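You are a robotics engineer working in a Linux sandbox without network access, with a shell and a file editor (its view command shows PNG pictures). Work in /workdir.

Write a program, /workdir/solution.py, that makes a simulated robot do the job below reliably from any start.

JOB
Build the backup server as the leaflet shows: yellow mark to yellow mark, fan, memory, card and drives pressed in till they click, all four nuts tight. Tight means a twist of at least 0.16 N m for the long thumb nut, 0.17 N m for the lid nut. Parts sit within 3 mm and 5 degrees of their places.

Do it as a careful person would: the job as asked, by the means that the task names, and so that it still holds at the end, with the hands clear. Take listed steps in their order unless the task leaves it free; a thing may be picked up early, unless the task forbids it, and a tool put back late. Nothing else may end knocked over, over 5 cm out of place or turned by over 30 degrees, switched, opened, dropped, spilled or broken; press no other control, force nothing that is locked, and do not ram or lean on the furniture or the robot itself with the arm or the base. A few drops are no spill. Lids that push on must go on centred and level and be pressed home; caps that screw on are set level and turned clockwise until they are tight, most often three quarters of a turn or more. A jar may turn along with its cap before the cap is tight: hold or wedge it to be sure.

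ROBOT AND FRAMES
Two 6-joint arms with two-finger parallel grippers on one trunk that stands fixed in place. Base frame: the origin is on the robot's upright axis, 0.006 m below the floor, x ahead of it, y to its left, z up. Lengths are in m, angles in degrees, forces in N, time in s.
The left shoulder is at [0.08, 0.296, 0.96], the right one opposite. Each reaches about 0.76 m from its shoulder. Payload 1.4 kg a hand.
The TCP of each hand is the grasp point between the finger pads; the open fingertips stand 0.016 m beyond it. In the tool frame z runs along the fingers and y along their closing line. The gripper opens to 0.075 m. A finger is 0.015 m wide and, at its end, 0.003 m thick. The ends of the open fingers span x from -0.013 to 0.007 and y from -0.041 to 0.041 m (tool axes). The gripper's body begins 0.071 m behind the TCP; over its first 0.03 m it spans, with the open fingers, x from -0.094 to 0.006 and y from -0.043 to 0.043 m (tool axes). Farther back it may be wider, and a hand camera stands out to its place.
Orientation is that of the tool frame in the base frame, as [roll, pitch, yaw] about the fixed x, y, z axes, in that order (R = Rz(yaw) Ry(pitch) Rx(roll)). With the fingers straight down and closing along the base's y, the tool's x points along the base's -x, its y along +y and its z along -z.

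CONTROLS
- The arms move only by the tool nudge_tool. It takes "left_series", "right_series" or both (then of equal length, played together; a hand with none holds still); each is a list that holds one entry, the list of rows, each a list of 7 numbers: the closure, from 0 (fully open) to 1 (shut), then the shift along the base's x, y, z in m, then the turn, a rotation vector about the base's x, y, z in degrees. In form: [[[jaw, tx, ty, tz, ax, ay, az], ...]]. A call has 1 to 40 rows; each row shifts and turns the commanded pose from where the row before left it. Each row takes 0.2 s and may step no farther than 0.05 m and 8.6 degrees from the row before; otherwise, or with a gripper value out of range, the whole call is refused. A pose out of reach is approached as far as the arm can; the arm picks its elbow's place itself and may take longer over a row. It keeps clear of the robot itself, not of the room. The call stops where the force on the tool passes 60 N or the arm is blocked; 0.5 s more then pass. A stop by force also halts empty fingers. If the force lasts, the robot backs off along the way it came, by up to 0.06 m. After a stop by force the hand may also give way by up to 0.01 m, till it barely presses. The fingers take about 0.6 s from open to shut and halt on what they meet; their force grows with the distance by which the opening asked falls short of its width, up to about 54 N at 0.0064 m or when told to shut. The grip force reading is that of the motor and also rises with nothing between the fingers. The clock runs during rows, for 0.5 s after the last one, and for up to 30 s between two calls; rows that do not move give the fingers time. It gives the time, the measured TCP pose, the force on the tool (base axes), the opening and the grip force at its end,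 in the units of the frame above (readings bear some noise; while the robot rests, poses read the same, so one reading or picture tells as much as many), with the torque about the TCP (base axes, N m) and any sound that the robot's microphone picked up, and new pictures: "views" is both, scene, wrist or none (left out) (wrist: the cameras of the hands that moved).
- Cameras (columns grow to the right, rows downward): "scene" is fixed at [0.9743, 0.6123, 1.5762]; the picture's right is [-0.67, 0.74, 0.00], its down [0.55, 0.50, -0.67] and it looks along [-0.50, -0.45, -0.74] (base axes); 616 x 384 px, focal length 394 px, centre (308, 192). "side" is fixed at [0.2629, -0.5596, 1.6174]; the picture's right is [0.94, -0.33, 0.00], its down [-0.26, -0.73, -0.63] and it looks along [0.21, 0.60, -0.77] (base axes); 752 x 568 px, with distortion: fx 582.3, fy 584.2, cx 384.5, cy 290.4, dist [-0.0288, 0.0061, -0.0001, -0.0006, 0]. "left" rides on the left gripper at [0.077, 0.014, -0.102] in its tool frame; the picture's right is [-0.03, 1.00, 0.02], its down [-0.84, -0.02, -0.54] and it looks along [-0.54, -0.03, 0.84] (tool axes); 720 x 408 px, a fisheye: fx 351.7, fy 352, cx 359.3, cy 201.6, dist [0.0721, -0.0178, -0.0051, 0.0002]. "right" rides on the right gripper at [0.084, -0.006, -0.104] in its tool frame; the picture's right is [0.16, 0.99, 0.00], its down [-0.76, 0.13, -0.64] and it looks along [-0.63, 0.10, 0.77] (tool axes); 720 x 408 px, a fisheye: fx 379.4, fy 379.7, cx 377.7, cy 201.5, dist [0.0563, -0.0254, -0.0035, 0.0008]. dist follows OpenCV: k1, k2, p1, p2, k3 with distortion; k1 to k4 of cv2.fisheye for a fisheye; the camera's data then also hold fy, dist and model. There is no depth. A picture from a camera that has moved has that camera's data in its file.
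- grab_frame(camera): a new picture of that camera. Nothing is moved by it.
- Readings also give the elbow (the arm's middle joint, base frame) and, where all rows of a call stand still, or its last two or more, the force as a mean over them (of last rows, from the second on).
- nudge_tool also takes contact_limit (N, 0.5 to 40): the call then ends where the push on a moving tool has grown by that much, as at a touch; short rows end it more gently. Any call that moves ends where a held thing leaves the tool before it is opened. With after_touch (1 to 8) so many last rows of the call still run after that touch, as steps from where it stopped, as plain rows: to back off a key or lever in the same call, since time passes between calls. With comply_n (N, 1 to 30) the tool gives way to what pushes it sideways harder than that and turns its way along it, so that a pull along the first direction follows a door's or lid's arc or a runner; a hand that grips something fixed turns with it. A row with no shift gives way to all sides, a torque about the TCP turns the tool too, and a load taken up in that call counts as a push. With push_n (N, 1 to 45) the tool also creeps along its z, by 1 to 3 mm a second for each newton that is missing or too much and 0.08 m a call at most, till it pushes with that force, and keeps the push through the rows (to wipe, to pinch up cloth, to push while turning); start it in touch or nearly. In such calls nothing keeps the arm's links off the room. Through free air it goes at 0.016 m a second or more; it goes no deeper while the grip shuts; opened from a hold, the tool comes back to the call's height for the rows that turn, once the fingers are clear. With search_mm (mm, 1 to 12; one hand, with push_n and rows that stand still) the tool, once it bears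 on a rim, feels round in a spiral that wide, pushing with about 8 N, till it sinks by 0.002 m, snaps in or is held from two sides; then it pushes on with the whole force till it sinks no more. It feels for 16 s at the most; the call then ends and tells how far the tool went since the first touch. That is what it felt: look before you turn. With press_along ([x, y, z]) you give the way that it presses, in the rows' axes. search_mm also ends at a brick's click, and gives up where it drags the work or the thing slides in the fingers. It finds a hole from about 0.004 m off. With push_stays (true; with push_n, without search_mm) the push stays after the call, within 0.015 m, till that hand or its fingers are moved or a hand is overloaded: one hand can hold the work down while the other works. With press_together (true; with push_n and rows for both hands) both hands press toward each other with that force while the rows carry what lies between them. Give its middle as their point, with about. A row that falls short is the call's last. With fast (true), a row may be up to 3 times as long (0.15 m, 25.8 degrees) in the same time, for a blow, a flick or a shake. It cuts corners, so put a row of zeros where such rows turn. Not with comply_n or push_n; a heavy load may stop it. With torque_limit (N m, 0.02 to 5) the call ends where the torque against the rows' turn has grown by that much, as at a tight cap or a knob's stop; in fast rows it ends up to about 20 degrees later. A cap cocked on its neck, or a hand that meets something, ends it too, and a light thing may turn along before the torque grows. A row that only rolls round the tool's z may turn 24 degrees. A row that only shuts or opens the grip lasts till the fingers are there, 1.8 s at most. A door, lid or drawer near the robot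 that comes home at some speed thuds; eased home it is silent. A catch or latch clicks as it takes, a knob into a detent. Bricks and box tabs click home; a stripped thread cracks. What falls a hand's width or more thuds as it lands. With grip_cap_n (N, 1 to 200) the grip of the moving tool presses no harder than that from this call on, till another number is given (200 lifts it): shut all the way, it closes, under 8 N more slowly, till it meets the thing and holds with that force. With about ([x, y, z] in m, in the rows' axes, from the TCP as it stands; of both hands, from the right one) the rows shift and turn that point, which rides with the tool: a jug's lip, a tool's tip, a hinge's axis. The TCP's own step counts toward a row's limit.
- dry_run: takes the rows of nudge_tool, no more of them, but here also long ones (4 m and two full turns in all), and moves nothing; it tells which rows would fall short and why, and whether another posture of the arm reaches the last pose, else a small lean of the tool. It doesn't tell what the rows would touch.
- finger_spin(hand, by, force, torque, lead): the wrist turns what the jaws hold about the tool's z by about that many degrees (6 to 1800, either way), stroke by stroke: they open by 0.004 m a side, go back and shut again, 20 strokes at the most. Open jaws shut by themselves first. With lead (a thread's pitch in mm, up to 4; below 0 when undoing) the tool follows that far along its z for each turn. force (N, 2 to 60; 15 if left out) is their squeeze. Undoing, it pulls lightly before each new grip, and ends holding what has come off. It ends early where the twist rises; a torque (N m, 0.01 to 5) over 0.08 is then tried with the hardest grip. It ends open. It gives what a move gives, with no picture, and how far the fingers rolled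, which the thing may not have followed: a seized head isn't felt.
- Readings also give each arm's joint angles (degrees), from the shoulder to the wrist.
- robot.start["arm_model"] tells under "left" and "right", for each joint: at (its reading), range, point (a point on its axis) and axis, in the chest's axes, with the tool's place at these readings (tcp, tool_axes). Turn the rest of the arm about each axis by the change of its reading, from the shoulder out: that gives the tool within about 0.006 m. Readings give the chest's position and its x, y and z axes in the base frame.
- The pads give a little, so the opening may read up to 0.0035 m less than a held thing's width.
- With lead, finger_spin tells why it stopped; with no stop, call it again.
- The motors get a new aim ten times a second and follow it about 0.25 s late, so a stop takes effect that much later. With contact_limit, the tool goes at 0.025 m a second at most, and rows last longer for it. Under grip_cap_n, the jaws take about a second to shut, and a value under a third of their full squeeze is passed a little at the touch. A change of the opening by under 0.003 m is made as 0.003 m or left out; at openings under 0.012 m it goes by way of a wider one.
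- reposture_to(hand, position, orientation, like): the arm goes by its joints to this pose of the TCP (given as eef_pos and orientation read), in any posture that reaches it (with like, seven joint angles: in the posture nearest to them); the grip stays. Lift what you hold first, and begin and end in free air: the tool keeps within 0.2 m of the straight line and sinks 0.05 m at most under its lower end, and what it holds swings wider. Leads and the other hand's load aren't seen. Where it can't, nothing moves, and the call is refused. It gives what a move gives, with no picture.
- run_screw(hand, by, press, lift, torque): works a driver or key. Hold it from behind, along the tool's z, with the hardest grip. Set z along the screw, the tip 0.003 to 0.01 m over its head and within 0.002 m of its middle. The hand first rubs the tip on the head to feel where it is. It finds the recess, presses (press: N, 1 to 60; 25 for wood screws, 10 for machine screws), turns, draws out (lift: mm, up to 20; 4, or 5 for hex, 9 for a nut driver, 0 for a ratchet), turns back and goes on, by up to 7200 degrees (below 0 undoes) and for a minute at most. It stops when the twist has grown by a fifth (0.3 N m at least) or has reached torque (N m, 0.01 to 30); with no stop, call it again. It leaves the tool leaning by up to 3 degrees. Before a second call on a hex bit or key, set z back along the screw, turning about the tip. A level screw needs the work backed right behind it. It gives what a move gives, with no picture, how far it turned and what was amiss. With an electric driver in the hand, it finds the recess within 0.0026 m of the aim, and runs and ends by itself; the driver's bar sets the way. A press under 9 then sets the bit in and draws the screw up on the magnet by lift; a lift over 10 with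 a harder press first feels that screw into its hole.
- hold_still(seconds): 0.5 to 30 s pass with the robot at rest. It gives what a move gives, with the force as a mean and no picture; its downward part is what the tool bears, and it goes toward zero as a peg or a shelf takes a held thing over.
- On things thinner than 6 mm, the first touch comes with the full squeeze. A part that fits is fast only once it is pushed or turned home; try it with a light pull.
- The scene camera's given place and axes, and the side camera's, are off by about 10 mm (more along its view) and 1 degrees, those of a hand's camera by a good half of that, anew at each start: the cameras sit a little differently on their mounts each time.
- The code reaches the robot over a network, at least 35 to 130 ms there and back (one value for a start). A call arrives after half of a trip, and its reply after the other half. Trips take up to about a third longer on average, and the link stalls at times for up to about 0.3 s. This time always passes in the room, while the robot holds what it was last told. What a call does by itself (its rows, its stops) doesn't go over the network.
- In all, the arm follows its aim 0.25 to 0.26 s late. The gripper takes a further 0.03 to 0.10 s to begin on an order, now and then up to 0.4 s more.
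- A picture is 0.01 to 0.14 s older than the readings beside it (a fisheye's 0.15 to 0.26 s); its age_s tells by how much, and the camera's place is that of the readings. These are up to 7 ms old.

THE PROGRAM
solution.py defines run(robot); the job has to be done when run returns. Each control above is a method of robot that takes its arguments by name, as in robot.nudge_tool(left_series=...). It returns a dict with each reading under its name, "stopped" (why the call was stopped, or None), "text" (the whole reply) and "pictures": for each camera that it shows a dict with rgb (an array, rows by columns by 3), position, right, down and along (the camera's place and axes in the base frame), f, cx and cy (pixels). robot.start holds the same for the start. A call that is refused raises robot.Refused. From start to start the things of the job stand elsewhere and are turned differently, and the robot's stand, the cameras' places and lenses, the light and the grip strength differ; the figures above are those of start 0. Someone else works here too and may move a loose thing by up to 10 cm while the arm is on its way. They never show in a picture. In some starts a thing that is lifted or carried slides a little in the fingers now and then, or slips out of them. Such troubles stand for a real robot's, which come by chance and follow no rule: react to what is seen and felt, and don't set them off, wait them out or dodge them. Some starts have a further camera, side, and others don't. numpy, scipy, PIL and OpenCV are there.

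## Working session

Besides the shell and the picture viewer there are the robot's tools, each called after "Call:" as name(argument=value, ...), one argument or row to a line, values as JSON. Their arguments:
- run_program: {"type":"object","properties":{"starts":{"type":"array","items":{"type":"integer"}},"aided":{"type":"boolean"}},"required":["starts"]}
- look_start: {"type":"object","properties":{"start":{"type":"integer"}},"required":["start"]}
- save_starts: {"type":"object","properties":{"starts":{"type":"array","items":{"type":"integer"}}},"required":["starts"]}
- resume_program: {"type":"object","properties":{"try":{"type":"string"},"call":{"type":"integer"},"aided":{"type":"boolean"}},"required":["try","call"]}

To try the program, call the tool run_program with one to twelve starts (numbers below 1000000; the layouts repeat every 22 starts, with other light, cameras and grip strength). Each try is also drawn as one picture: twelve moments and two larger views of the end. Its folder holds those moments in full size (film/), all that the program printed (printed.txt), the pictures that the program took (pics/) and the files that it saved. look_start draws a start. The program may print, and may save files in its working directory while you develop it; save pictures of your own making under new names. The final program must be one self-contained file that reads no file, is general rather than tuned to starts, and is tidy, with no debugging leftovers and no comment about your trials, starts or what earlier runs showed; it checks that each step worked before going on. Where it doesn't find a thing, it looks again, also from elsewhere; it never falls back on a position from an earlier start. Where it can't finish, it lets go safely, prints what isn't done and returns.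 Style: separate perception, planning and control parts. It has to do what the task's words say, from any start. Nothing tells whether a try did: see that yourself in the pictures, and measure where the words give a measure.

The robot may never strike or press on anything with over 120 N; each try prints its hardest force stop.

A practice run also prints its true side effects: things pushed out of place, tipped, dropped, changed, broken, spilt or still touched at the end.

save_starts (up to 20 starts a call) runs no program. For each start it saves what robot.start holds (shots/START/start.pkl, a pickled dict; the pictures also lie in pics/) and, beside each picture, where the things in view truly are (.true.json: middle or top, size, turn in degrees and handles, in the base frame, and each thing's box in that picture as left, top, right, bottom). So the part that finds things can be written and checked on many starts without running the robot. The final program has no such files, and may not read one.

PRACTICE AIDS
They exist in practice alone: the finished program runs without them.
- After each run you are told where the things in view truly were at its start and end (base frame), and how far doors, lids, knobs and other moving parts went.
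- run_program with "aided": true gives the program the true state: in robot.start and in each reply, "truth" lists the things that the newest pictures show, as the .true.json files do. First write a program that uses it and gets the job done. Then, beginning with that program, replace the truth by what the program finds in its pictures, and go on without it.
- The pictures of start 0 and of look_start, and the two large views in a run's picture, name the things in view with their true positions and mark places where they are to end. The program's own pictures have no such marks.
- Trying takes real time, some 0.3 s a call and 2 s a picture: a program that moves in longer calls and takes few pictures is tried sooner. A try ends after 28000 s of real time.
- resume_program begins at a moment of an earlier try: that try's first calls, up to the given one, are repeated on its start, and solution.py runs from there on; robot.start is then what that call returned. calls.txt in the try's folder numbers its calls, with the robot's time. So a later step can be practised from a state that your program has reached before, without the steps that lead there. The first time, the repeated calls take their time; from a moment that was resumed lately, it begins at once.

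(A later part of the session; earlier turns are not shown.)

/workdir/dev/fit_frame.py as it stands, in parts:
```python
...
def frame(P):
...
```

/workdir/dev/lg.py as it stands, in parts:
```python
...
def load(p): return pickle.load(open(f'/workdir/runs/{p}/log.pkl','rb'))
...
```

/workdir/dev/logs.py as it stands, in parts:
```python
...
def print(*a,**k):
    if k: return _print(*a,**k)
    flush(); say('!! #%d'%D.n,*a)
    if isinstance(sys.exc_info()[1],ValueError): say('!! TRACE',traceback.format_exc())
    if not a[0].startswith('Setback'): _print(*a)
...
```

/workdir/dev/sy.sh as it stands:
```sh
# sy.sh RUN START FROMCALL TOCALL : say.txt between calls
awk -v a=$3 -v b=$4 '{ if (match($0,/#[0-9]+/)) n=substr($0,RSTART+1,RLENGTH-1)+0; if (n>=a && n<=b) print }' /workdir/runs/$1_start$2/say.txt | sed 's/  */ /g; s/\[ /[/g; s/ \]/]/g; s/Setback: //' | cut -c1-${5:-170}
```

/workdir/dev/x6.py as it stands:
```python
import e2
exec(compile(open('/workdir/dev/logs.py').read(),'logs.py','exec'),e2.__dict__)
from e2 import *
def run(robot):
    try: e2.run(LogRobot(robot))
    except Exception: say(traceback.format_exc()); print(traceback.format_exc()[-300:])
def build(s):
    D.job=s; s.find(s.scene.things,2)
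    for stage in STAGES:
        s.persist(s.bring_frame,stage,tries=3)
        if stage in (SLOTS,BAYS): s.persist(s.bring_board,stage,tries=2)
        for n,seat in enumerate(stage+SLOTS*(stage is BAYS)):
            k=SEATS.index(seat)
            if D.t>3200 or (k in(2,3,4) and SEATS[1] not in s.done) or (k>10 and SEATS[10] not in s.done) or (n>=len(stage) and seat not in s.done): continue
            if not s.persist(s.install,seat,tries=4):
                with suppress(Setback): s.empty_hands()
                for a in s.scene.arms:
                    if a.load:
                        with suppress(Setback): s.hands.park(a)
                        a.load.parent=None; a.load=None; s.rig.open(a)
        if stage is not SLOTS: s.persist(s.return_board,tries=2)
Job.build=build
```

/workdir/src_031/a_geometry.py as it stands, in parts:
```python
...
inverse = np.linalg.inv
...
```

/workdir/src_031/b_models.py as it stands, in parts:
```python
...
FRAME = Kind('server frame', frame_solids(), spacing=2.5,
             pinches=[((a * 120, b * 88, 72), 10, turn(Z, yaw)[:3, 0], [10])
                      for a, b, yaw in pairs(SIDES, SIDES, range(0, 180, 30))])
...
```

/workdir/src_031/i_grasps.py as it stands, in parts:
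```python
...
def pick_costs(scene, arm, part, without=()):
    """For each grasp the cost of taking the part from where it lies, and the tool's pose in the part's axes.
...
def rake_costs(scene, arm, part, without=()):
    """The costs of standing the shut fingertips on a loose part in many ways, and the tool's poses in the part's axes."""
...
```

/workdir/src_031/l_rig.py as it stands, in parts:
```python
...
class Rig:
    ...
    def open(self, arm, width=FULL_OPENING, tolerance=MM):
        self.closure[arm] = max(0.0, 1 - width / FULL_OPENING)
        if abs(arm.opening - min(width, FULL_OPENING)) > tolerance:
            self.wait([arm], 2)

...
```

```bash
cd /workdir/dev; ls ../runs/031_start210 | grep -v '^o_' | tr '\n' ' '; ls ../runs/031_start210/film | head -30; cat > tt.py <<'E'
from x6 import *
import builtins; print=builtins.print
np.set_printoptions(precision=3,suppress=True)
j,D.truth=pickle.load(open('/workdir/runs/031_start210/ck_survey_170.pkl','rb')); sc=j.scene
p=sc.parts[0]
print(p.pose, p.parent is sc.table, inverse(sc.frame.pose)@p.pose, FRAME.model.corners.max(0), FRAME.model.corners.min(0))
print([ (t['name'],t.get('middle'),t.get('turn')) for t in D.truth if 'rocessor' in t['name']] if isinstance(D.truth,list) else D.truth)
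for a in sc.arms: print(pick_costs(sc,a,p)[0].min(), rake_costs(sc,a,p)[0].min())
E
python tt.py 2>&1 | cut -c1-400 | tail -20; cat ../src/k_frame.py
```

```text
calls.txt ck_ov10_1149.pkl ck_ov11_1196.pkl ck_ov12_1316.pkl ck_ov12_1458.pkl ck_ov1_187.pkl ck_ov2_221.pkl ck_ov3_346.pkl ck_ov4_520.pkl ck_ov5_571.pkl ck_ov6_623.pkl ck_ov6_706.pkl ck_ov6_928.pkl ck_ov7_972.pkl ck_ov8_1053.pkl ck_ov9_1094.pkl ck_p0_170.pkl ck_p10_1170.pkl ck_p11_1298.pkl ck_p12_1642.pkl ck_p1_205.pkl ck_p2_327.pkl ck_p3_506.pkl ck_p4_551.pkl ck_p5_1128.pkl ck_p5_603.pkl ck_p6_1130.pkl ck_p6_957.pkl ck_p7_1034.pkl ck_p7_1132.pkl ck_p8_1078.pkl ck_p9_1126.pkl ck_pbring_board_1034.pkl ck_pbring_board_551.pkl ck_pbring_frame_1034.pkl ck_pbring_frame_1132.pkl ck_pbring_frame_1170.pkl ck_pbring_frame_551.pkl ck_pbring_frame_76.pkl ck_preturn_board_1132.pkl ck_preturn_board_1170.pkl ck_preturn_board_1642.pkl ck_preturn_board_551.pkl ck_survey_116.pkl ck_survey_134.pkl ck_survey_152.pkl ck_survey_16.pkl ck_survey_170.pkl ck_survey_815.pkl film film.png log.pk pics printed.txt rub.txt say.txt sc_1005.pkl sc_1007.pkl sc_1011.pkl sc_1012.pkl sc_1016.pkl sc_1023.pkl sc_1029.pkl sc_1034.pkl sc_1037.pkl sc_1042.pkl sc_1051.pkl sc_1054.pkl sc_1056.pkl sc_1057.pkl sc_1062.pkl sc_1075.pkl sc_1081.pkl sc_1085.pkl sc_1092.pkl sc_1095.pkl sc_1097.pkl sc_1098.pkl sc_1103.pkl sc_1108.pkl sc_1120.pkl sc_1123.pkl sc_1128.pkl sc_1130.pkl sc_1132.pkl sc_1135.pkl sc_1139.pkl sc_1147.pkl sc_1150.pkl sc_1152.pkl sc_1153.pkl sc_1158.pkl sc_1166.pkl sc_1170.pkl sc_1173.pkl sc_1177.pkl sc_1184.pkl sc_1185.pkl sc_1193.pkl sc_1194.pkl sc_1197.pkl sc_1200.pkl sc_1201.pkl sc_1206.pkl sc_1211.pkl sc_1217.pkl sc_1221.pkl sc_1224.pkl sc_1294.pkl sc_1298.pkl sc_1301.pkl sc_1306.pkl sc_1314.pkl sc_1317.pkl sc_1320.pkl sc_1321.pkl sc_1331.pkl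 sc_1339.pkl sc_1343.pkl sc_1345.pkl sc_1346.pkl sc_1349.pkl sc_1354.pkl sc_1357.pkl sc_1367.pkl sc_1375.pkl sc_1383.pkl sc_1385.pkl sc_1388.pkl sc_1389.pkl sc_1394.pkl sc_1404.pkl sc_1412.pkl sc_1420.pkl sc_1422.pkl sc_1423.pkl sc_1426.pkl sc_1436.pkl sc_1444.pkl sc_1452.pkl sc_1455.pkl sc_1459.pkl sc_1461.pkl sc_1462.pkl sc_1467.pkl sc_1470.pkl sc_1480.pkl sc_1490.pkl sc_1498.pkl sc_1500.pkl sc_1501.pkl sc_1506.pkl sc_1510.pkl sc_1520.pkl sc_1528.pkl sc_1536.pkl sc_1538.pkl sc_1539.pkl sc_1542.pkl sc_1552.pkl sc_1562.pkl sc_1570.pkl sc_1572.pkl sc_1573.pkl sc_1578.pkl sc_1583.pkl sc_1586.pkl sc_1596.pkl sc_1604.pkl sc_1612.pkl sc_1615.pkl sc_1617.pkl sc_1619.pkl sc_1620.pkl sc_1630.pkl sc_1632.pkl sc_1636.pkl sc_1641.pkl sc_1642.pkl sc_173.pkl sc_177.pkl sc_185.pkl sc_188.pkl sc_19.pkl sc_190.pkl sc_191.pkl sc_193.pkl sc_200.pkl sc_205.pkl sc_208.pkl sc_212.pkl sc_219.pkl sc_222.pkl sc_224.pkl sc_225.pkl sc_230.pkl sc_236.pkl sc_24.pkl sc_240.pkl sc_243.pkl sc_308.pkl sc_32.pkl sc_322.pkl sc_327.pkl sc_330.pkl sc_335.pkl sc_34.pkl sc_344.pkl sc_347.pkl sc_349.pkl sc_35.pkl sc_352.pkl sc_353.pkl sc_358.pkl sc_363.pkl sc_371.pkl sc_375.pkl sc_379.pkl sc_42.pkl sc_45.pkl sc_451.pkl sc_465.pkl sc_47.pkl sc_478.pkl sc_492.pkl sc_503.pkl sc_506.pkl sc_509.pkl sc_513.pkl sc_518.pkl sc_521.pkl sc_526.pkl sc_527.pkl sc_532.pkl sc_537.pkl sc_542.pkl sc_547.pkl sc_554.pkl sc_559.pkl sc_569.pkl sc_572.pkl sc_575.pkl sc_576.pkl sc_581.pkl sc_586.pkl sc_594.pkl sc_598.pkl sc_603.pkl sc_606.pkl sc_612.pkl sc_621.pkl sc_624.pkl sc_628.pkl sc_633.pkl sc_638.pkl sc_643.pkl sc_648.pkl sc_653.pkl sc_658.pkl sc_668.pkl sc_676.pkl sc_684.pkl sc_692.pkl sc_700.pkl sc_703.pkl sc_707.pkl sc_710.pkl sc_711.pkl sc_716.pkl sc_721.pkl sc_726.pkl sc_736.pkl sc_74.pkl sc_741.pkl sc_751.pkl sc_756.pkl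 sc_766.pkl sc_776.pkl sc_78.pkl sc_786.pkl sc_794.pkl sc_797.pkl sc_819.pkl sc_821.pkl sc_823.pkl sc_827.pkl sc_83.pkl sc_837.pkl sc_840.pkl sc_842.pkl sc_844.pkl sc_849.pkl sc_860.pkl sc_863.pkl sc_865.pkl sc_867.pkl sc_872.pkl sc_883.pkl sc_886.pkl sc_888.pkl sc_890.pkl sc_895.pkl sc_903.pkl sc_906.pkl sc_908.pkl sc_910.pkl sc_915.pkl sc_92.pkl sc_926.pkl sc_929.pkl sc_934.pkl sc_935.pkl sc_939.pkl sc_947.pkl sc_95.pkl sc_953.pkl sc_957.pkl sc_96.pkl sc_960.pkl sc_964.pkl sc_970.pkl sc_973.pkl sc_978.pkl sc_979.pkl sc_984.pkl sc_989.pkl sc_994.pkl solution.py 00_0s.png
01_77s.png
02_143s.png
03_261s.png
04_421s.png
05_664s.png
06_956s.png
07_1178s.png
08_1453s.png
09_1897s.png
10_2333s.png
11_2823s.png
[[-0.999 -0.02   0.04   0.366]
 [ 0.023 -0.995  0.1   -0.007]
 [ 0.038  0.101  0.994  0.745]
 [ 0.     0.     0.     1.   ]] True [[ 0.989  0.137 -0.052  0.038]
 [-0.142  0.985 -0.095  0.093]
 [ 0.038  0.101  0.994  0.   ]
 [ 0.     0.     0.     1.   ]] [0.13  0.098 0.11 ] [-0.13  -0.098  0.002]
[('processor', None, None), ('processor fan', None, None)]
inf inf
inf inf


# =============================================================================
# Planning: where the frame and the parts board have to stand
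# =============================================================================

FRAME_BLOCK = Model([box(130, 98, (0, 110), BLACK)], spacing=500)
HOPELESS = 45.0


def footprint_gaps(thing, poses, body):
    """How far, seen from above, an oblong thing at each of the poses stays from a body (below 0: overlap)."""
    half = thing.kind.model.corners.max(0) * thing.scale
    hull = ConvexHull(carry(body.pose, body.model.corners * body.scale)[:, :2])
    own = carry(poses, [half * (a, b, 0) for a, b in pairs(SIDES, SIDES)])[..., :2]
    theirs = carry(inverse(poses), np.pad(hull.points[hull.vertices], ((0, 0), (0, 1))))
    return np.maximum((own @ hull.equations[:, :2].T + hull.equations[:, 2]).min(-2).max(-1),
                      (np.maximum(theirs.min(-2), -theirs.max(-2)) - half)[..., :2].max(-1))


def least_costs(poses, choices):
    """For each pose of a thing the cost of the best choice: an arm, tool poses in the thing's axes, and their own costs."""
    least = np.full(len(poses), HOPELESS)
    for arm, tools, costs in choices:
        for tool, cost in zip(tools[costs < HOPELESS], costs[costs < HOPELESS]):
            better = least > cost
            least[better] = np.minimum(least[better], cost + 1.6 * strain(arm, poses[better] @ tool))
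    return least


def building_costs(scene, seat, poses):
    """How awkward a seat is to fill with the frame at each of these poses."""
    part, choices = scene.parts[SEATS.index(seat)], []
    server = [scene.frame] + [rider for rider in scene.riders(scene.frame) if rider.kind is not seat.kind
                              or separation(rider.pose, scene.seat_pose(seat)) > 0.01]
    for arm in scene.arms:
        grasps, widths, costs = grasps_for(arm, part)
        fetching = DETOUR * (7 if part.kind is LID else 1 if part.kind in DETOURS[STAND] else 2)
        if part.found and (part.kind is LID or len(part.kind.twins) == 1):
            fetching = np.minimum(pick_costs(scene, arm, part, server)[0], fetching)
        elif part.middle[1] * arm.side > 0:
            fetching = 0
        costs = costs + fetching + leverage_costs(seat, grasps) + part.kind.round * (slant(grasps) / 10.5) ** 3
        tools = scene.seat_pose(seat) @ part.kind.twins[::3 if part.kind.round else 1, None] @ grasps
        costs = crowding_costs(arm, tools, costs, widths + RELEASE_SPREAD, [thing.body() for thing in server], 3 * MM)
        choices.append((arm, inverse(scene.frame.pose) @ shift(z=0.03 if part.kind is LID else 0.01) @ tools, costs))
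    return least_costs(poses, choices)


def fetching_costs(scene, part, poses):
    """How awkward a part is to take with the parts board at each of these poses, be it on the board or behind it."""
    if part.parent is scene.board:
        itineraries, choices = [Itinerary(scene, part, seat) for seat in SEATS if seat.kind is part.kind], []
        for arm in scene.arms:
            grasps = grasps_all_round(arm, part).poses
            onward = np.mean([np.minimum(way.direct[arm], 2 * DETOUR + min(way.least, 15)) for way in itineraries], 0)
            choices.append((arm, part.local @ grasps, onward + np.square(slant(part.pose @ grasps) / 25)))
        return least_costs(poses, choices)
    arm, riders = scene.arms[int(part.middle[1] < 0)], scene.riders(scene.board)
    for reaching in pick_costs, rake_costs:
        costs, holds = reaching(scene, arm, part, [scene.board, *riders])
        if np.isfinite(costs.min()):
            break
    tools = scene.board.pose @ inverse(poses) @ part.pose @ holds[costs.argmin()]
    hindered = hand_gaps(arm, tools, FULL_OPENING, [thing.body() for thing in (scene.board, *riders)]) < 0.012
    return np.minimum(np.where(hindered, reaching(scene, arm, part)[0].min(), costs.min()), HOPELESS)


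def swept(way):
    """The poses all along a way over the table."""
    legs = [between(a, b, int(separation(a, b, 0.15) / 0.012) + 1) for a, b in zip(way, way[1:])]
    return np.concatenate(legs)


def in_the_way(scene, way):
    """The loose parts that the frame would run into, or end up crowding."""
    def crowded(part):
        room = footprint_gaps(scene.frame, np.array([way[0], *swept(way)]), part.body())
        return room.min() < min(room[0] - 2 * MM, 0.018 if part.parent is scene.table else 0.003)

    return [part for part in scene.loose_parts() if part is not scene.lid and crowded(part)]


def sliding_ways(scene, thing, obstacles, overhang, costs_at):
    """Poses through which a thing can slide to where it costs less, the best first, with how the cost changes.

    It may brush against the large things, but keeps off the small parts, the leaflet and the table's edge."""
    cells, start = np.moveaxis(np.mgrid[-24:11, -16:17, -18:19], 0, -1), (24, 16, 18)
    poses = turn(Z, 6 * cells[..., 2]) @ thing.pose
    poses[..., :3, 3] = thing.pose[:3, 3] + cells * (0.01, 0.01, 0)
    safety = np.minimum(overhang - scene.overhang(carry(poses, thing.kind.model.corners * thing.scale)).max(-1),
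                        footprint_gaps(thing, poses, scene.leaflet_body()) - 0.012)
    allowed, room = safety > min(safety[start] - MM, 0), NEAR
    for other in (other for other in obstacles if other.found):
        gap = footprint_gaps(thing, poses, other.body())
        room = np.minimum(room, gap)
        if other in scene.parts and other is not scene.lid:
            allowed &= gap > min(gap[start] - MM, 0.025)
    tolls = np.where(allowed, 0.25 * np.exp(-room / (5 * MM)), np.inf)
    neighbours = np.moveaxis(np.mgrid[-1:2, -1:2, -1:2], 0, -1)
    strides, efforts = 0.12 * norm(neighbours * (1, 1, 3)), np.where(cells.any(-1), np.inf, 0)
    for _ in range(45):
        efforts = np.minimum(efforts, tolls + grey_erosion(efforts, structure=-strides, mode='nearest'))
    goals = np.argwhere((efforts < HOPELESS) & (room > 0.003) & (safety > 0) & (cells.sum(-1) % 2 == 1))
    staying, *costs = costs_at(np.array([thing.pose, *poses[tuple(goals.T)]]))
    changes = costs + efforts[tuple(goals.T)] - staying
    for index in np.argsort(changes):
        path = [goals[index]]
        while tuple(path[-1]) != start:
            options = np.clip(path[-1] + neighbours[strides > 0], 0, np.array(efforts.shape) - 1)
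            path.append(options[(efforts[tuple(options.T)] + strides[strides > 0]).argmin()])
        yield changes[index], [thing.pose] + [poses[tuple(cell)] for cell in path[:-1:2][::-1]]


def first_leg(way):
    """As much of a way as the hands can do in one hold."""
    turns = np.abs([np.degrees(step_between(way[0], pose)[5]) for pose in way])
    return way if turns.max() < 50 else way[:np.argmax(turns > turns.max() / 2 - 4) + 1]


def frame_way(scene, stage):
    """The frame's way to where the arms do this stage best, and the later ones well; none if it stands well enough."""
    def costs_at(poses):
        total = HOPELESS * (scene.overhang(carry(poses, FRAME.model.corners * scene.scale)).max(-1) > 5 * MM)
        for seat in SEATS[SEATS.index(stage[0]):]:
            costs = building_costs(scene, seat, poses)
            total += costs if seat in stage else np.minimum(costs / 2, 12 if seat.kind is LID_NUT else np.inf)
        return total

    obstacles = [thing for thing in (scene.board, scene.lid_board, scene.lid) if thing.parent is not scene.frame]
    options = [(cost + sum(2 if part.kind.round else 4 for part in in_the_way(scene, way)), way)
               for cost, way in itertools.islice(sliding_ways(scene, scene.frame, obstacles, -0.012, costs_at), 40)]
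    return cheapest([(-4 if scene.lid in obstacles else -10, []), *options])[1]


def board_way(scene, seats):
    """The parts board's way to where the parts for these seats are within easy reach; none if they are."""
    board = scene.board
    parts = [part for part in scene.loose_parts() if any(part.kind is seat.kind for seat in seats)]
    obstacles = [thing for thing in scene.things if thing.parent is scene.table and thing is not board]
    handles = [(arm, *sliding_grasps(scene, arm, board)[::2]) for arm in scene.arms]
    outwards = scene.edge[:3, 1] * np.sign((board.middle - scene.frame.middle) @ scene.edge[:3, 1])

    def costs_at(poses):
        turning, moving = (poses - board.pose)[:, :3, 0], (poses - board.pose)[:, :3, 3]
        upheaval = 15 * norm(moving) + 6 * norm(turning) + HOPELESS * (moving @ outwards > 0.08)
        return upheaval + 0.5 * least_costs(poses, handles) + sum(fetching_costs(scene, part, poses) for part in parts)

    return cheapest([(-6, []), *itertools.islice(sliding_ways(scene, board, obstacles, 0.06, costs_at), 1)])[1]


def way_aside(scene, part, way, hold=None):
    """The hold (unless it is given) and the resting pose with which a part is best put out of the frame's way."""
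    bodies = scene.bodies(without=[part]) + [Body(FRAME_BLOCK, pose, scene.scale) for pose in swept(way)[::-4]]
    options, takers = [(np.inf, None, None)], {arm: grasps_all_round(arm, part) for arm in scene.arms}
    takers = {arm: grasps._replace(costs=grasps.costs + slant(grasps.poses) / 15) for arm, grasps in takers.items()}
    for arm in [hold.arm] if hold else scene.arms:
        costs, poses = (np.zeros(1), hold.pose[None]) if hold else pick_costs(scene, arm, part)
        best = np.argsort(costs)[:20]
        widths = np.array([hold.width]) if hold else grasps_for(arm, part).widths[best]
        onward, rests = set_down_costs(scene, arm, part, poses[best], widths, takers, bodies)
        options += [(cost, Hold(arm, *grasp), rest) for cost, rest, *grasp in zip(costs[best] + onward, rests, poses[best], widths)]
    cost, hold, rest = cheapest(options)
    if not np.isfinite(cost):
        raise Setback(f'the {part.kind.name} cannot be put out of the way')
    return hold, rest


def sliding_grasps(scene, arm, thing):
    """The grasps by which a thing can be slid, as far as what rides on it leaves room."""
    held = scene.handle_of(thing)
    poses, widths, costs = grasps_for(arm, held)
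    poses, riders = poses.copy(), [part.body() for part in scene.riders(thing) if part is not held]
    poses[:, :2, 3] *= thing.scale / (round(thing.scale * 50) / 50)
    costs = costs + np.square((slant(poses) - 15) / 35)
    costs = crowding_costs(arm, held.pose @ poses, costs, widths + 2 * PICK_SPREAD, riders)
    return Grasps(inverse(thing.pose) @ held.pose @ poses, widths, costs)


def sliding_holds(scene, thing, way):
    """Holds for sliding a thing all along a way: the frame by two posts or its lid's handle, the board by its block."""
    bodies, options = scene.bodies(without=[thing, *scene.riders(thing)]), []
    for arm in scene.arms:
        poses, widths, costs = sliding_grasps(scene, arm, thing)
        costs = scene.varied(costs + holding_costs(arm, np.array(way)[:, None] @ poses, widths + 2 * PICK_SPREAD, bodies, 0.03).max(0))
        options.append([(costs[k], Hold(arm, poses[k], widths[k])) for k in np.argsort(costs)[:40] if np.isfinite(costs[k])])
    if scene.handle_of(thing) is not scene.frame and any(options):
        return [cheapest(sum(options, []))[1]]

    def cost(choice):
        (left_cost, left), (right_cost, right) = choice
        return left_cost + right_cost + 10 * abs((way[0] @ (left.pose + right.pose))[1, 3] / 2 - way[0][1, 3])

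    for (_, left), (_, right) in sorted(pairs(*options), key=cost):
        if separation(left.pose, right.pose) > 0.1:
            spheres = (arm_spheres(arm, arm.linkage.angles_for(way @ pose), 0.04) for arm, pose, _ in (left, right))
            if min(sphere_gaps(a[None], b + (0, 0, 0, 0.01))[0] for a, b in zip(*spheres)) >= NEAR:
                return [left, right]
    raise Setback(f'no hand gets a hold on the {thing.kind.name}')
```

```bash
cd /workdir/dev; sh sy.sh 031 210 1290 1645 150 | grep -v '^ miss\|^ width\|^ lift' | head -90
```

```text
 #1294 look r:lid 0.96/157 d2.8 MISS frame
 #1298 look r:lid 0.93/196 d1.9 r:nut 0.87/95 d2.2 MISS frame
* => nut est 0.4 -1.0 0.3 true None click False lean 0.0
== checkpoint p11 call 1298 t 2345.7 cpu 361
* STEP 12 lid nut
* pick #1298 nut l(lean 45 off 4 wedge 0) slant 43
 #1301 look l:board 0.66/175 d28.0 l:nut 0.84/100 d11.5
 #1306 look l:nut 0.99/104 d4.3
 #1314 look l:nut 0.94/98 d5.6
 in hand [4.2 -4.1 1.7 10.2 6.5 2.8]
 vantage True el 22 d 0.25 apart 74 cpu 0.1
== checkpoint ov12 call 1316 t 2383.4 cpu 363
 #1317 look l:lid 1.00/245 d1.1 r:lid 0.99/200 d2.2 r:nut 0.84/89 d10.6 l:nut 0.95/93 d1.3 MISS frame
 was [1.1 -4.9 28.8] est [3.6 -9.5 38.2 -8.7 -8.6 -2.8] true None
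 #1320 look r:frame 0.89/19 d0.8 l:frame 0.63/49 d1.5 r:lid 0.96/199 d0.2 l:lid 0.98/194 d1.6 r:nut 0.95/95 d4.8 l:nut 0.91/88 d1.6
 was [-0.3 0.1 17.9] est [0.1 -0.8 18.4 -2.1 -2. 0.8] true None
 #1321 look l:frame 0.50/49 d1.0 r:frame 0.95/20 d0.5 l:lid 0.98/191 d0.7 r:lid 0.96/200 d0.1 r:nut 0.92/98 d1.6 l:nut 0.92/92 d0.1
 was [0.1 -0.8 18.4] est [0. -0.9 18.4 -2.4 -1.8 1.2] true None
 strokes 8 z 11.4 10.2 10.3 10.2 10.3 10.0 10.0 10.4
 #1331 look l:frame 0.53/62 d1.7 r:frame 0.93/13 d0.3 r:lid 0.96/199 d0.1 l:lid 0.97/126 d0.5 r:nut 0.87/99 d1.8 l:nut 0.82/94 d0.2
 was [2.1 0.2 10.4] est [1.3 -1.1 11.2 -0.5 -0.2 0.4] true None
 strokes 7 z 11.0 10.3 8.5 7.8 7.4 7.4 7.0
 #1339 look l:frame 0.57/55 d2.3 r:lid 0.96/197 d0.0 l:lid 0.93/133 d1.1 l:nut 0.85/96 d4.8
 was [-0.3 -1.1 7.] est [-1. 4.1 7.8 14.8 2.4 -0.9] true None
 strokes 3 z 5.9 5.5 5.6
 #1343 look r:lid 0.97/195 d0.1 l:lid 0.92/104 d1.4 l:nut 0.82/103 d1.0 MISS frame
 was [-0.8 3. 5.6] est [-0.7 4.3 7.1 1.9 1.1 -0.1] true None
 #1345 look r:frame 1.00/19 d0.7 r:lid 0.99/201 d0.1 l:lid 0.97/148 d1.7 l:nut 0.82/95 d4.0 r:nut 0.92/105 d2.1
 was [0.1 3.9 24.2] est [-0.9 0.1 25.7 -6.9 3.6 5.6] true None
 #1346 look r:frame 1.00/19 d0.5 r:lid 0.99/201 d0.2 l:lid 0.98/147 d0.1 l:nut 0.82/93 d0.3 r:nut 0.91/104 d1.3
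 was [-0.9 0.1 25.7] est [-0.9 -0. 25.8 -9. 3. 5.8] true None
 #1349 look r:frame 0.90/19 d0.3 l:frame 0.58/48 d2.2 l:lid 1.00/202 d1.1 r:lid 0.96/201 d0.2 r:nut 0.88/104 d3.5 l:nut 0.88/90 d0.6
 was [-0.4 -0.1 18.] est [-0.3 -1.6 18.7 -1.8 -1.6 -0.1] true None
 #1354 look r:frame 1.00/19 d0.2 l:frame 0.51/49 d1.2 l:lid 0.99/194 d0.8 r:lid 0.96/201 d0.1 l:nut 0.93/93 d1.0 r:nut 0.82/108 d0.8
 was [-0. 0.3 18.] est [0.2 -1. 18. -1.2 -0.5 0.2] true None
 #1357 look r:frame 1.00/19 d0.3 l:lid 0.99/204 d0.5 r:lid 0.96/201 d0.1 l:nut 0.93/96 d0.9 r:nut 0.78/91 d2.8
 was [0.1 0. 17.7] est [0.3 0.5 17.6 -0.7 -0.8 -0.1] true None
 strokes 8 z 11.1 9.9 7.5 7.0 6.6 7.2 7.5 7.8
 #1367 look l:frame 0.56/66 d1.3 r:lid 0.97/196 d0.1 l:lid 0.93/148 d0.7 l:nut 0.78/95 d0.9 r:nut 0.74/90 d1.0
 was [0.7 0.7 7.8] est [0.1 0.6 8.4 -0. 0.4 0.2] true None
 strokes 7 z 8.5 7.2 7.3 7.5 6.6 7.7 6.4
 #1375 look l:frame 0.63/59 d1.9 r:lid 0.97/194 d0.2 l:lid 0.92/145 d1.1 l:nut 0.77/94 d0.7 r:nut 0.82/92 d4.7
 was [-0.5 0. 6.4] est [-0.3 0.2 8.5 0.5 0.5 4.3] true None
 strokes 7 z 8.8 8.3 8.3 7.6 7.5 7.1 7.2
 #1383 look l:frame 0.55/51 d2.0 r:lid 0.97/195 d0.3 l:lid 0.92/142 d1.2 l:nut 0.75/93 d0.3 r:nut 0.72/75 d1.6
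 was [0. 3.5 7.2] est [-0.3 1.2 8.5 1.2 0.7 4.9] true None
 #1385 look l:frame 0.56/46 d1.1 r:frame 0.95/20 d0.5 r:lid 0.99/200 d0.1 l:lid 0.97/243 d1.1 l:nut 0.93/93 d0.6 r:nut 0.80/105 d1.0
 was [3.7 2.6 25.5] est [4. 2.9 24.7 0.7 -0.1 5.] true None
 #1388 look l:frame 0.60/50 d1.2 r:frame 0.95/20 d0.4 r:lid 0.99/201 d0.1 l:lid 0.98/227 d0.6 r:nut 0.77/104 d4.0 l:nut 0.92/93 d0.2
 was [-0.7 0.4 25.4] est [-0.9 -0.7 26. 0. -0.1 -0.3] true None
 #1389 look r:frame 1.00/19 d0.3 l:frame 0.58/51 d0.7 r:lid 0.98/200 d0.2 l:lid 0.96/226 d0.7 l:nut 0.92/92 d0.1 r:nut 0.77/106 d2.9
 was [-0.9 -0.7 26.] est [-0.9 -0.8 26.1 -0.1 -0.3 -0.3] true None
 #1394 look r:frame 0.95/20 d0.2 l:frame 0.63/59 d1.1 l:lid 0.97/179 d0.9 r:lid 0.96/201 d0.2 r:nut 0.92/103 d5.1 l:nut 0.91/93 d0.2
 was [0.1 -0.3 19.] est [0.6 -0.8 18.6 0. -0.5 0.1] true None
 strokes 8 z 10.4 9.7 6.9 6.9 7.2 6.7 6.2 6.5
 #1404 look l:frame 0.66/65 d2.6 r:lid 0.96/196 d0.3 l:lid 0.96/117 d0.3 l:nut 0.74/94 d0.5 r:nut 0.79/91 d2.8
 was [1.4 1.6 6.5] est [0. 0. 8.4 -0. 0.4 -0.] true None
 strokes 7 z 8.8 8.8 8.4 7.6 6.9 6.9 6.7
 #1412 look l:frame 0.52/55 d2.5 r:lid 0.97/195 d0.2 l:lid 0.91/132 d1.1 l:nut 0.73/93 d0.3 r:nut 0.91/62 d4.9
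 was [-0.4 -0.3 6.7] est [0. 0.4 8.4 1.3 0.3 4.5] true None
 strokes 7 z 8.8 8.6 8.8 7.7 7.2 6.7 7.5
 #1420 look l:frame 0.67/53 d2.6 r:lid 0.97/196 d0.2 l:lid 0.90/138 d0.2 l:nut 0.78/94 d0.2 r:nut 0.71/76 d3.4
 was [0.5 2.8 7.5] est [-0.2 1.1 8.4 0.9 0.3 4.7] true None
 #1422 look l:frame 0.56/46 d1.1 r:frame 0.94/19 d0.4 r:lid 0.99/201 d0.1 l:lid 0.97/242 d1.2 l:nut 0.84/93 d0.2 r:nut 0.87/101 d3.8
 was [1.9 1.5 27.6] est [2.1 1.4 27.2 0.2 -0.5 4.8] true None
 #1423 look r:frame 1.00/19 d0.3 l:frame 0.60/47 d1.0 r:lid 0.99/201 d0.1 l:lid 0.98/240 d0.7 r:nut 0.84/94 d4.3 l:nut 0.87/94 d0.3
 was [2.1 1.4 27.2] est [2.1 1.5 27.3 0.3 -0.5 4.8] true None
 #1426 look r:frame 0.95/20 d0.3 l:frame 0.69/58 d1.2 r:lid 0.96/201 d0.1 l:lid 0.94/200 d0.7 r:nut 0.87/105 d2.6 l:nut 0.91/93 d0.0
 was [-0.4 -0.1 20.3] est [-0.1 -0.1 21. -0.2 0. -0.3] true None
 strokes 8 z 10.9 10.3 10.2 7.2 7.3 7.3 6.6 7.1
 #1436 look l:frame 0.60/63 d2.2 r:lid 0.96/196 d0.2 l:lid 0.96/115 d0.5 l:nut 0.75/93 d0.2 r:nut 0.92/77 d7.3
 was [0.8 1.1 7.1] est [0. -0.2 8.6 0.3 -0.3 -0.1] true None
 strokes 7 z 8.9 8.0 7.5 7.2 7.3 7.1 6.6
 #1444 look l:frame 0.61/55 d2.9 r:lid 0.97/195 d0.3 l:lid 0.93/127 d0.7 l:nut 0.73/95 d0.1 r:nut 0.79/100 d1.9
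 was [-0.7 -0.3 6.6] est [-0.3 0.1 8.5 0.9 -0.1 4.3] true None
 strokes 7 z 8.9 8.5 8.5 7.8 6.9 6.4 7.1
 #1452 look l:frame 0.60/52 d2.4 r:lid 0.97/196 d0.1 l:lid 0.93/132 d0.1 l:nut 0.72/94 d0.2
 was [-0. 3. 7.1] est [-0.3 1.1 8.2 1.5 0. 4.6] true None
!! #1453 the lid nut does not go into its seat.
 #1455 look l:nut 0.86/92 d0.3
 vantage True el 22 d 0.29 apart 81 cpu 0.1
== checkpoint ov12 call 1458 t 2578.9 cpu 383
 #1459 look l:frame 0.58/46 d1.4 r:frame 0.78/16 d1.1 r:lid 0.98/218 d1.8 l:lid 0.98/260 d0.5 l:nut 0.88/93 d0.2 r:nut 0.72/96 d3.4
 was [-1.7 0.3 39.9] est [-1.4 -0. 39.3 0.2 -0.3 0.4] true None
 #1461 look l:frame 0.55/53 d1.0 r:frame 0.83/17 d0.3 r:lid 0.97/218 d0.6 l:lid 0.96/222 d0.6 l:nut 0.92/94 d0.2 r:nut 0.86/83 d7.7
 was [-0.6 -0.3 26.] est [-0. -0.5 25.4 -0.3 -0.3 -0.1] true None
 #1462 look r:frame 0.77/17 d0.3 l:frame 0.58/54 d0.6 r:lid 0.99/218 d0.4 l:lid 0.95/224 d0.4 r:nut 0.95/88 d8.6 l:nut 0.91/91 d1.3
 was [-0. -0.5 25.4] est [0.2 -0.5 25.5 -0.5 -1.3 0.4] true None
 #1467 look r:frame 0.83/17 d0.3 l:frame 0.65/58 d0.9 l:lid 0.97/165 d0.6 r:lid 0.96/218 d0.3 l:nut 0.88/91 d0.2 r:nut 0.89/94 d1.8
 was [-1.2 -0.3 19.5] est [-1.3 -0.6 19.4 -0.1 0.8 0.2] true None
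```

```bash
cd /workdir/dev; cat ../src/o_fitting.py; sed -n '/^LID_NUT/,/^$/p;/^Seat/,$p' ../src/b_models.py; python q8.py 031 210:1306 210:1314 210:1321 210:1367 210:1436 210:1455 210:1201 >/dev/null 2>&1
```

```text
# =============================================================================
# Control: fitting a part into its seat
# =============================================================================

TOUCH = 3.0
WEDGED = 3.2 * MM
MOST_BIAS = np.repeat([2 * MM, np.radians(2)], 3)


def offset(place=(0, 0, 0), spin=(0, 0, 0)):
    return np.r_[place, spin].astype(float)


def star_strokes(first, count, radius):
    """Aims that criss-cross a growing circle and turn a part of that radius to and fro."""
    for k in range(first, first + count):
        reach = min(1 + 0.15 * k, 3.2) * MM
        yield offset(reach * turn(Z, 153 * k)[:3, 0], 0.4 * reach * np.sin(1.9 * k) / radius * Z)


class Fitting:
    """A part that goes with a hand, and its seat. Offsets are steps from home, in the frame's axes."""

    def __init__(self, hands, arm, part, seat, twin):
        self.hands, self.rig, self.scene = hands, hands.rig, hands.scene
        self.arm, self.part, self.seat, self.twin = arm, part, seat, twin
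        self.entered = seat.entered * MM * self.scene.scale
        self.radius = norm(part.kind.model.corners[:, :2]).max()
        self.along, self.across = unit(np.array([seat.slot, np.cross(Z, seat.slot)]))
        self.watchers = [arm]

    @property
    def free_length(self):
        """How far the part stands out below the fingertips."""
        return carry(inverse(self.part.local), BLADE_CORNERS)[:, 2].min()

    @property
    def depth(self):
        """The height at which the part can first touch, or the fingertips if they reach below it."""
        return self.seat.depth * MM * self.scene.scale - min(0, self.free_length + MM)

    @property
    def is_fast(self):
        """Whether the part sits so fast that lifting it would lift the frame."""
        beside = self.part.kind in THIN and abs(self.offset()[:3] @ self.across) > 3.7 * MM
        return self.seat.clicks and (self.rig.clicked or self.part.kind in ON_EDGE and self.is_below(WEDGED, 7 * MM) and not beside)

    def is_below(self, height, play):
        return self.offset()[2] < height and norm(self.offset()[:2]) < play

    def offset(self):
        return step_between(self.twin, inverse(self.scene.seat_pose(self.seat)) @ self.part.pose)

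    def tool_at(self, aim, height):
        return self.scene.seat_pose(self.seat) @ shift(z=height) @ stepped(self.twin, aim) @ inverse(self.part.local)

    def miss(self, aim):
        """How far the part is beside an aim, at its worse end."""
        step = self.offset() - aim
        return norm(step[:2]) + (0 if self.part.kind.round else 0.7 * self.radius * abs(step[5]))

    def look(self):
        """Tells whether both the part and the server were seen."""
        self.part.loosen(self.arm.slip(0.15))
        self.arm.tool.loosen(doubt((1, 1, 1.6), 0.4))
        self.scene.frame.loosen(doubt((0.2, 0.2, 0), (0, 0, 0.1)))
        try:
            return self.hands.view_server(self.watchers, self.part)
        except Lost:
            return False

    def post_watcher(self):
        """Brings the other hand's camera to the side of the seat."""
        skin, other = self.part.kind.model.skin, self.scene.other(self.arm)
        foot = thinned(skin[skin[:, 2] < skin[:, 2].min() + MM], self.radius / 2)
        foot = (foot + MM * (unit(foot * (1, 1, 0)) - Z)) * self.scene.scale
        posted = self.hands.watch(other, carry(shift(z=self.depth + 5 * MM) @ self.scene.seat_pose(self.seat) @ self.twin, foot))
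        self.watchers = [self.arm, other] if posted else [self.arm]

    def come_over(self):
        low = self.tool_at(offset(), self.depth + 0.01)
        self.rig.travel(self.arm, raised(self.arm, low, 0.008 + 0.1 * self.radius, 0.2))
        self.post_watcher()
        self.part.loosen(self.arm.slip(0.7))

    def hover(self, height, tolerance):
        """Holds the part that high over its seat, looking and correcting till it is seen to be there."""
        for _ in range(4):
            if not (self.look() or self.hands.view_server(self.watchers, self.part)):
                raise Setback(f'the {self.part.kind.name} cannot be seen over its seat')
            uneven = abs(self.offset()[2] - height) + self.radius * norm(self.offset()[3:5])
            if self.miss(offset()) < tolerance and uneven < 2 * tolerance + 1.5 * MM:
                return
            self.rig.settle(self.arm, self.tool_at(offset(), height), 0.6 * tolerance, 4)
        if norm((self.offset()[:3] - height * Z) * (1, 1, 0.5)) > tolerance + 6 * MM:
            raise Setback(f'the {self.part.kind.name} does not come over its seat')

    def touch_down(self, aim, height):
        """Lowers the part till it bears lightly on what is at that height."""
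        self.rig.lead({self.arm: [self.tool_at(aim, height - 2 * MM)]}, 0.003)
        self.bear(aim, -TOUCH * Z)

    def land(self):
        self.hover(self.depth + 7 * MM + 0.05 * self.radius, 3 * MM)
        self.hover(self.depth + 2 * MM + 0.015 * self.radius, MM)
        self.touch_down(offset(), self.depth)

    def bear(self, aim, force):
        """Leads the part to an offset at its present height, where it presses with a force (the frame's axes)."""
        pose = self.tool_at(aim, self.offset()[2])
        self.rig.lead({self.arm: [pose]}, 0.004, self.scene.frame.pose[:3, :3] @ force, self.part.pose[:3, 3])

    def rub(self, strokes, until):
        """Slides the part about till it has sunk to a height, with as much drag as its friction needs and a light push."""
        drag, push, bias, farthest = 0.6, TOUCH, offset(), max(6 * MM, norm(self.offset()[:2]) + 2 * MM)
        for aim in strokes:
            here = self.offset()
            if here[2] < until or norm(here[:2]) > farthest:
                return
            way = unit((aim - here)[:3] * (1, 1, 0))
            self.bear(aim + bias, drag * way - push * Z)
            push = np.clip(push + 0.4 * (TOUCH - self.arm.force[2]), 2, 8)
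            miss = (aim - self.offset())[:3] * (1, 1, 0)
            drag = np.clip(drag + 0.15 * miss @ way / MM, 0, 2.2)
            bias = np.clip(bias + offset(0.3 * miss), -2.5 * MM, 2.5 * MM)

    def sink(self):
        """Takes the part, once it has entered, as far down as it goes under a light push."""
        heights, push = [np.inf, self.offset()[2]], (2.6 if self.part.kind in THIN else 1.5) * TOUCH
        for k in range(14):
            self.bear(self.offset() * (0.7, 0.7, 0, 0, 0, 0.5), 0.5 * turn(Z, 153 * k)[:3, 0] - push * Z)
            heights.append(self.offset()[2])
            if heights[-3] - heights[-1] < 0.7 * MM:
                return

    def feel(self, low_enough):
        """Rubs the part about on the mouth of its seat, looking now and then, and tells whether it has gone in."""
        play = (4 if self.part.kind in ON_EDGE or self.part.kind.round else 2.2) * MM
        for first in 0, 6, 12:
            self.rub([offset(), *star_strokes(first, 6, self.radius)], self.entered)
            if self.is_below(self.entered, 6 * MM) or self.part.kind in THIN and self.is_below(self.depth, 2 * MM):
                self.sink()
            self.look()
            if self.is_fast or self.is_below(low_enough, play):
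                return True
            if not self.is_below(np.inf, 6 * MM) or self.is_below(self.entered, np.inf):
                break
        return False

    def enter(self):
        """Gets the part into its seat; where it doesn't go, lifts it and begins anew. A slot's mouth may be tight."""
        for attempt in range(4):
            self.land()
            if self.feel(self.entered + 0.5 * MM * attempt * (self.part.kind in THIN)):
                return
            self.rig.lead({self.arm: [shift(z=self.depth + 0.014 - self.offset()[2]) @ self.arm.tool.pose]}, 0.005)
        raise Setback(f'the {self.part.kind.name} does not go into its seat')

    def centre(self, aim, tolerance):
        """Lifts the part off and sets it on again till it is seen to bear where it is aimed, across its slot."""
        bias, along = offset(), offset(self.along)
        for _ in range(4):
            aim = aim * (1 - along) + along * self.offset() * self.is_below(self.entered, 4 * MM)
            if self.miss(aim) > tolerance:
                height = max(self.offset()[2], self.entered - 2 * MM)
                self.rig.lead({self.arm: [self.arm.tool.pose, shift(z=height + 4 * MM - self.offset()[2]) @ self.arm.tool.pose]}, 0.004)
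                self.rig.settle(self.arm, self.tool_at(aim + bias, height + 3 * MM), 0.5 * MM)
                if self.miss(aim + bias) < 1.5 * MM:
                    self.touch_down(aim + bias, height)
                self.look()
                bias = np.clip(bias + 0.6 * (aim - self.offset()) * (1, 1, 0, 0, 0, 1), -MOST_BIAS, MOST_BIAS)

    def straighten(self):
        """Sets the part upright in its slot, where it has room to lean."""
        bias = 0.0
        for _ in range(3):
            lean, home = self.scene.lean(self.part, self.seat), self.scene.seat_pose(self.seat)
            if abs(lean) > 2:
                upright = turned_about(self.arm.tool.pose, home[:3, 3], home[:3, :3] @ self.along, -lean - bias)
                self.rig.lead({self.arm: [upright]}, 0.004, -TOUCH * Z, home[:3, 3])
                self.look()
                bias += 0.6 * np.clip(self.scene.lean(self.part, self.seat), -6, 6)

    def press(self):
        had_clicked, self.rig.clicked = self.rig.clicked, False
        if self.hands.press_on(self.arm, carry(self.arm.tool.pose, PADS)):
            self.hands.park(self.scene.other(self.arm))
            self.hands.press_on(self.arm, carry(self.arm.tool.pose, PADS))
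            self.post_watcher()
        self.rig.clicked |= had_clicked
        self.part.loosen(self.arm.slip(0.6))
        self.look()

    def press_in(self):
        """Presses the part in till it clicks or stands safely; where it doesn't go, tries a little to either side."""
        thin = self.part.kind in THIN
        for aside, tolerance in zip((0, 1.3, -1.3, 0, 2.2, -2.2), (1.8, 1, 1, 1, 1, 1)):
            if thin and not self.is_fast:
                if aside and self.free_length < self.depth - WEDGED - MM:
                    break
                self.centre(offset(aside * MM * self.across), tolerance * MM)
                if not self.is_below(self.depth + 0.3 * MM, 4 * MM):
                    break
            if not self.rig.clicked:
                self.press()
            if thin and self.is_fast:
                self.straighten()
            if self.rig.clicked or (self.is_fast and aside < 0 if thin else self.offset()[2] < self.entered):
                return
        raise Setback(f'the {self.part.kind.name} does not go into its slot')

    def lay(self):
        """Stands the fingertips on the rim of the seat, so that the part between them can drop in."""
        self.land()
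        for _ in range(4):
            self.look()
            if norm(self.offset()[:2]) < 0.5 * MM:
                return
            self.rub([offset()] * 3, -np.inf)
LID_NUT = Kind('lid nut', [cylinder(0, 0, 7.3, (0, 5), BRASS), cylinder(0, 0, 11, (5, 16.7), BRASS)],
               ANY_TURN, [((0, 0, 11), 22, Y, [6])], spacing=1.2)
THIN = MEMORY, CARD
ON_EDGE = *THIN, DRIVE

Seat = namedtuple('Seat', 'kind place depth entered clicks slot', defaults=[False, (0, 0, 0)])
SEATS = [Seat(PROCESSOR, (-20, 0, 18), 2.5, 5),
         Seat(SINK, (-20, 0, 22.4), 14.5, 10),
         *(Seat(THUMB_NUT, (-20 + a * 44, 0, 26.5), 11, 8.3) for a in SIDES),
         Seat(FAN, (-20, 0, 43.4), 4, 2.8, True),
         *(Seat(MEMORY, (-20, a * 60, 13.4), 8.6, 7.3, True, (66.5, 0, 0)) for a in SIDES),
         Seat(CARD, (-103, 0, 13.4), 8.6, 7.3, True, (0, 20, 0)),
         *(Seat(DRIVE, (x, 0, 12), 30, 24, True, (0, 50, 0)) for x in (72, 102)),
         Seat(LID, (0, 0, 96), 13, 3),
         *(Seat(LID_NUT, (a * 120, a * 88, 100), 9.6, 6) for a in SIDES)]
SLOTS, BAYS, STUDS = SEATS[5:8], SEATS[8:10], SEATS[11:]
STAGES = SEATS[:5], SLOTS, BAYS, SEATS[10:11], STUDS

FULL_OPENING = 0.075
FINGER_REACH = 16 * MM
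PADS, FINGERTIPS = 0.008 * Z, FINGER_REACH * Z
BLADE_CORNERS = np.array([(5.9, 0, 16), (-4.7, 0, 16), (-18.5, 0, 3.7)]) * MM


@lru_cache(maxsize=None)
def hand_model(side, opening):
    """The gripper in the tool's axes, at an opening in mm; the fingers alone show edges."""
    blade = [(5.9, -0.15, 16), (-4.7, -0.15, 16), (5.9, 2.75, 16), (-18.5, 0.35, 3.7),
             (-66.7, 2.8, -55.5), (7.7, 2.8, -55), (7.7, 14.1, -55)]
    rib = [(7.4, 1.7, -15.1), (7.4, 7.75, -15.1), (7.7, 23.5, -53.8), (7.8, 23.5, -61.7),
           (7.8, 3.6, -61.7), (-28.7, 3.6, -61.9), (-28.7, 23.5, -61.9)]
    solids = [Solid([(x, a * (y + opening / 2), z) for x, y, z in corners], FINGER)
              for corners, a in pairs((blade, rib), SIDES)]
    rack = (side * (opening / 2 - 35), side * (opening / 2 + 23))
    return Model(solids + [box((-14, 8), rack, (-80, -62), FINGER, plain=True),
                           box((-94, 7), 43, (-101, -70), FINGER, plain=True),
                           box((-79, -9), 35, (-270, -101), FINGER, plain=True)])
```

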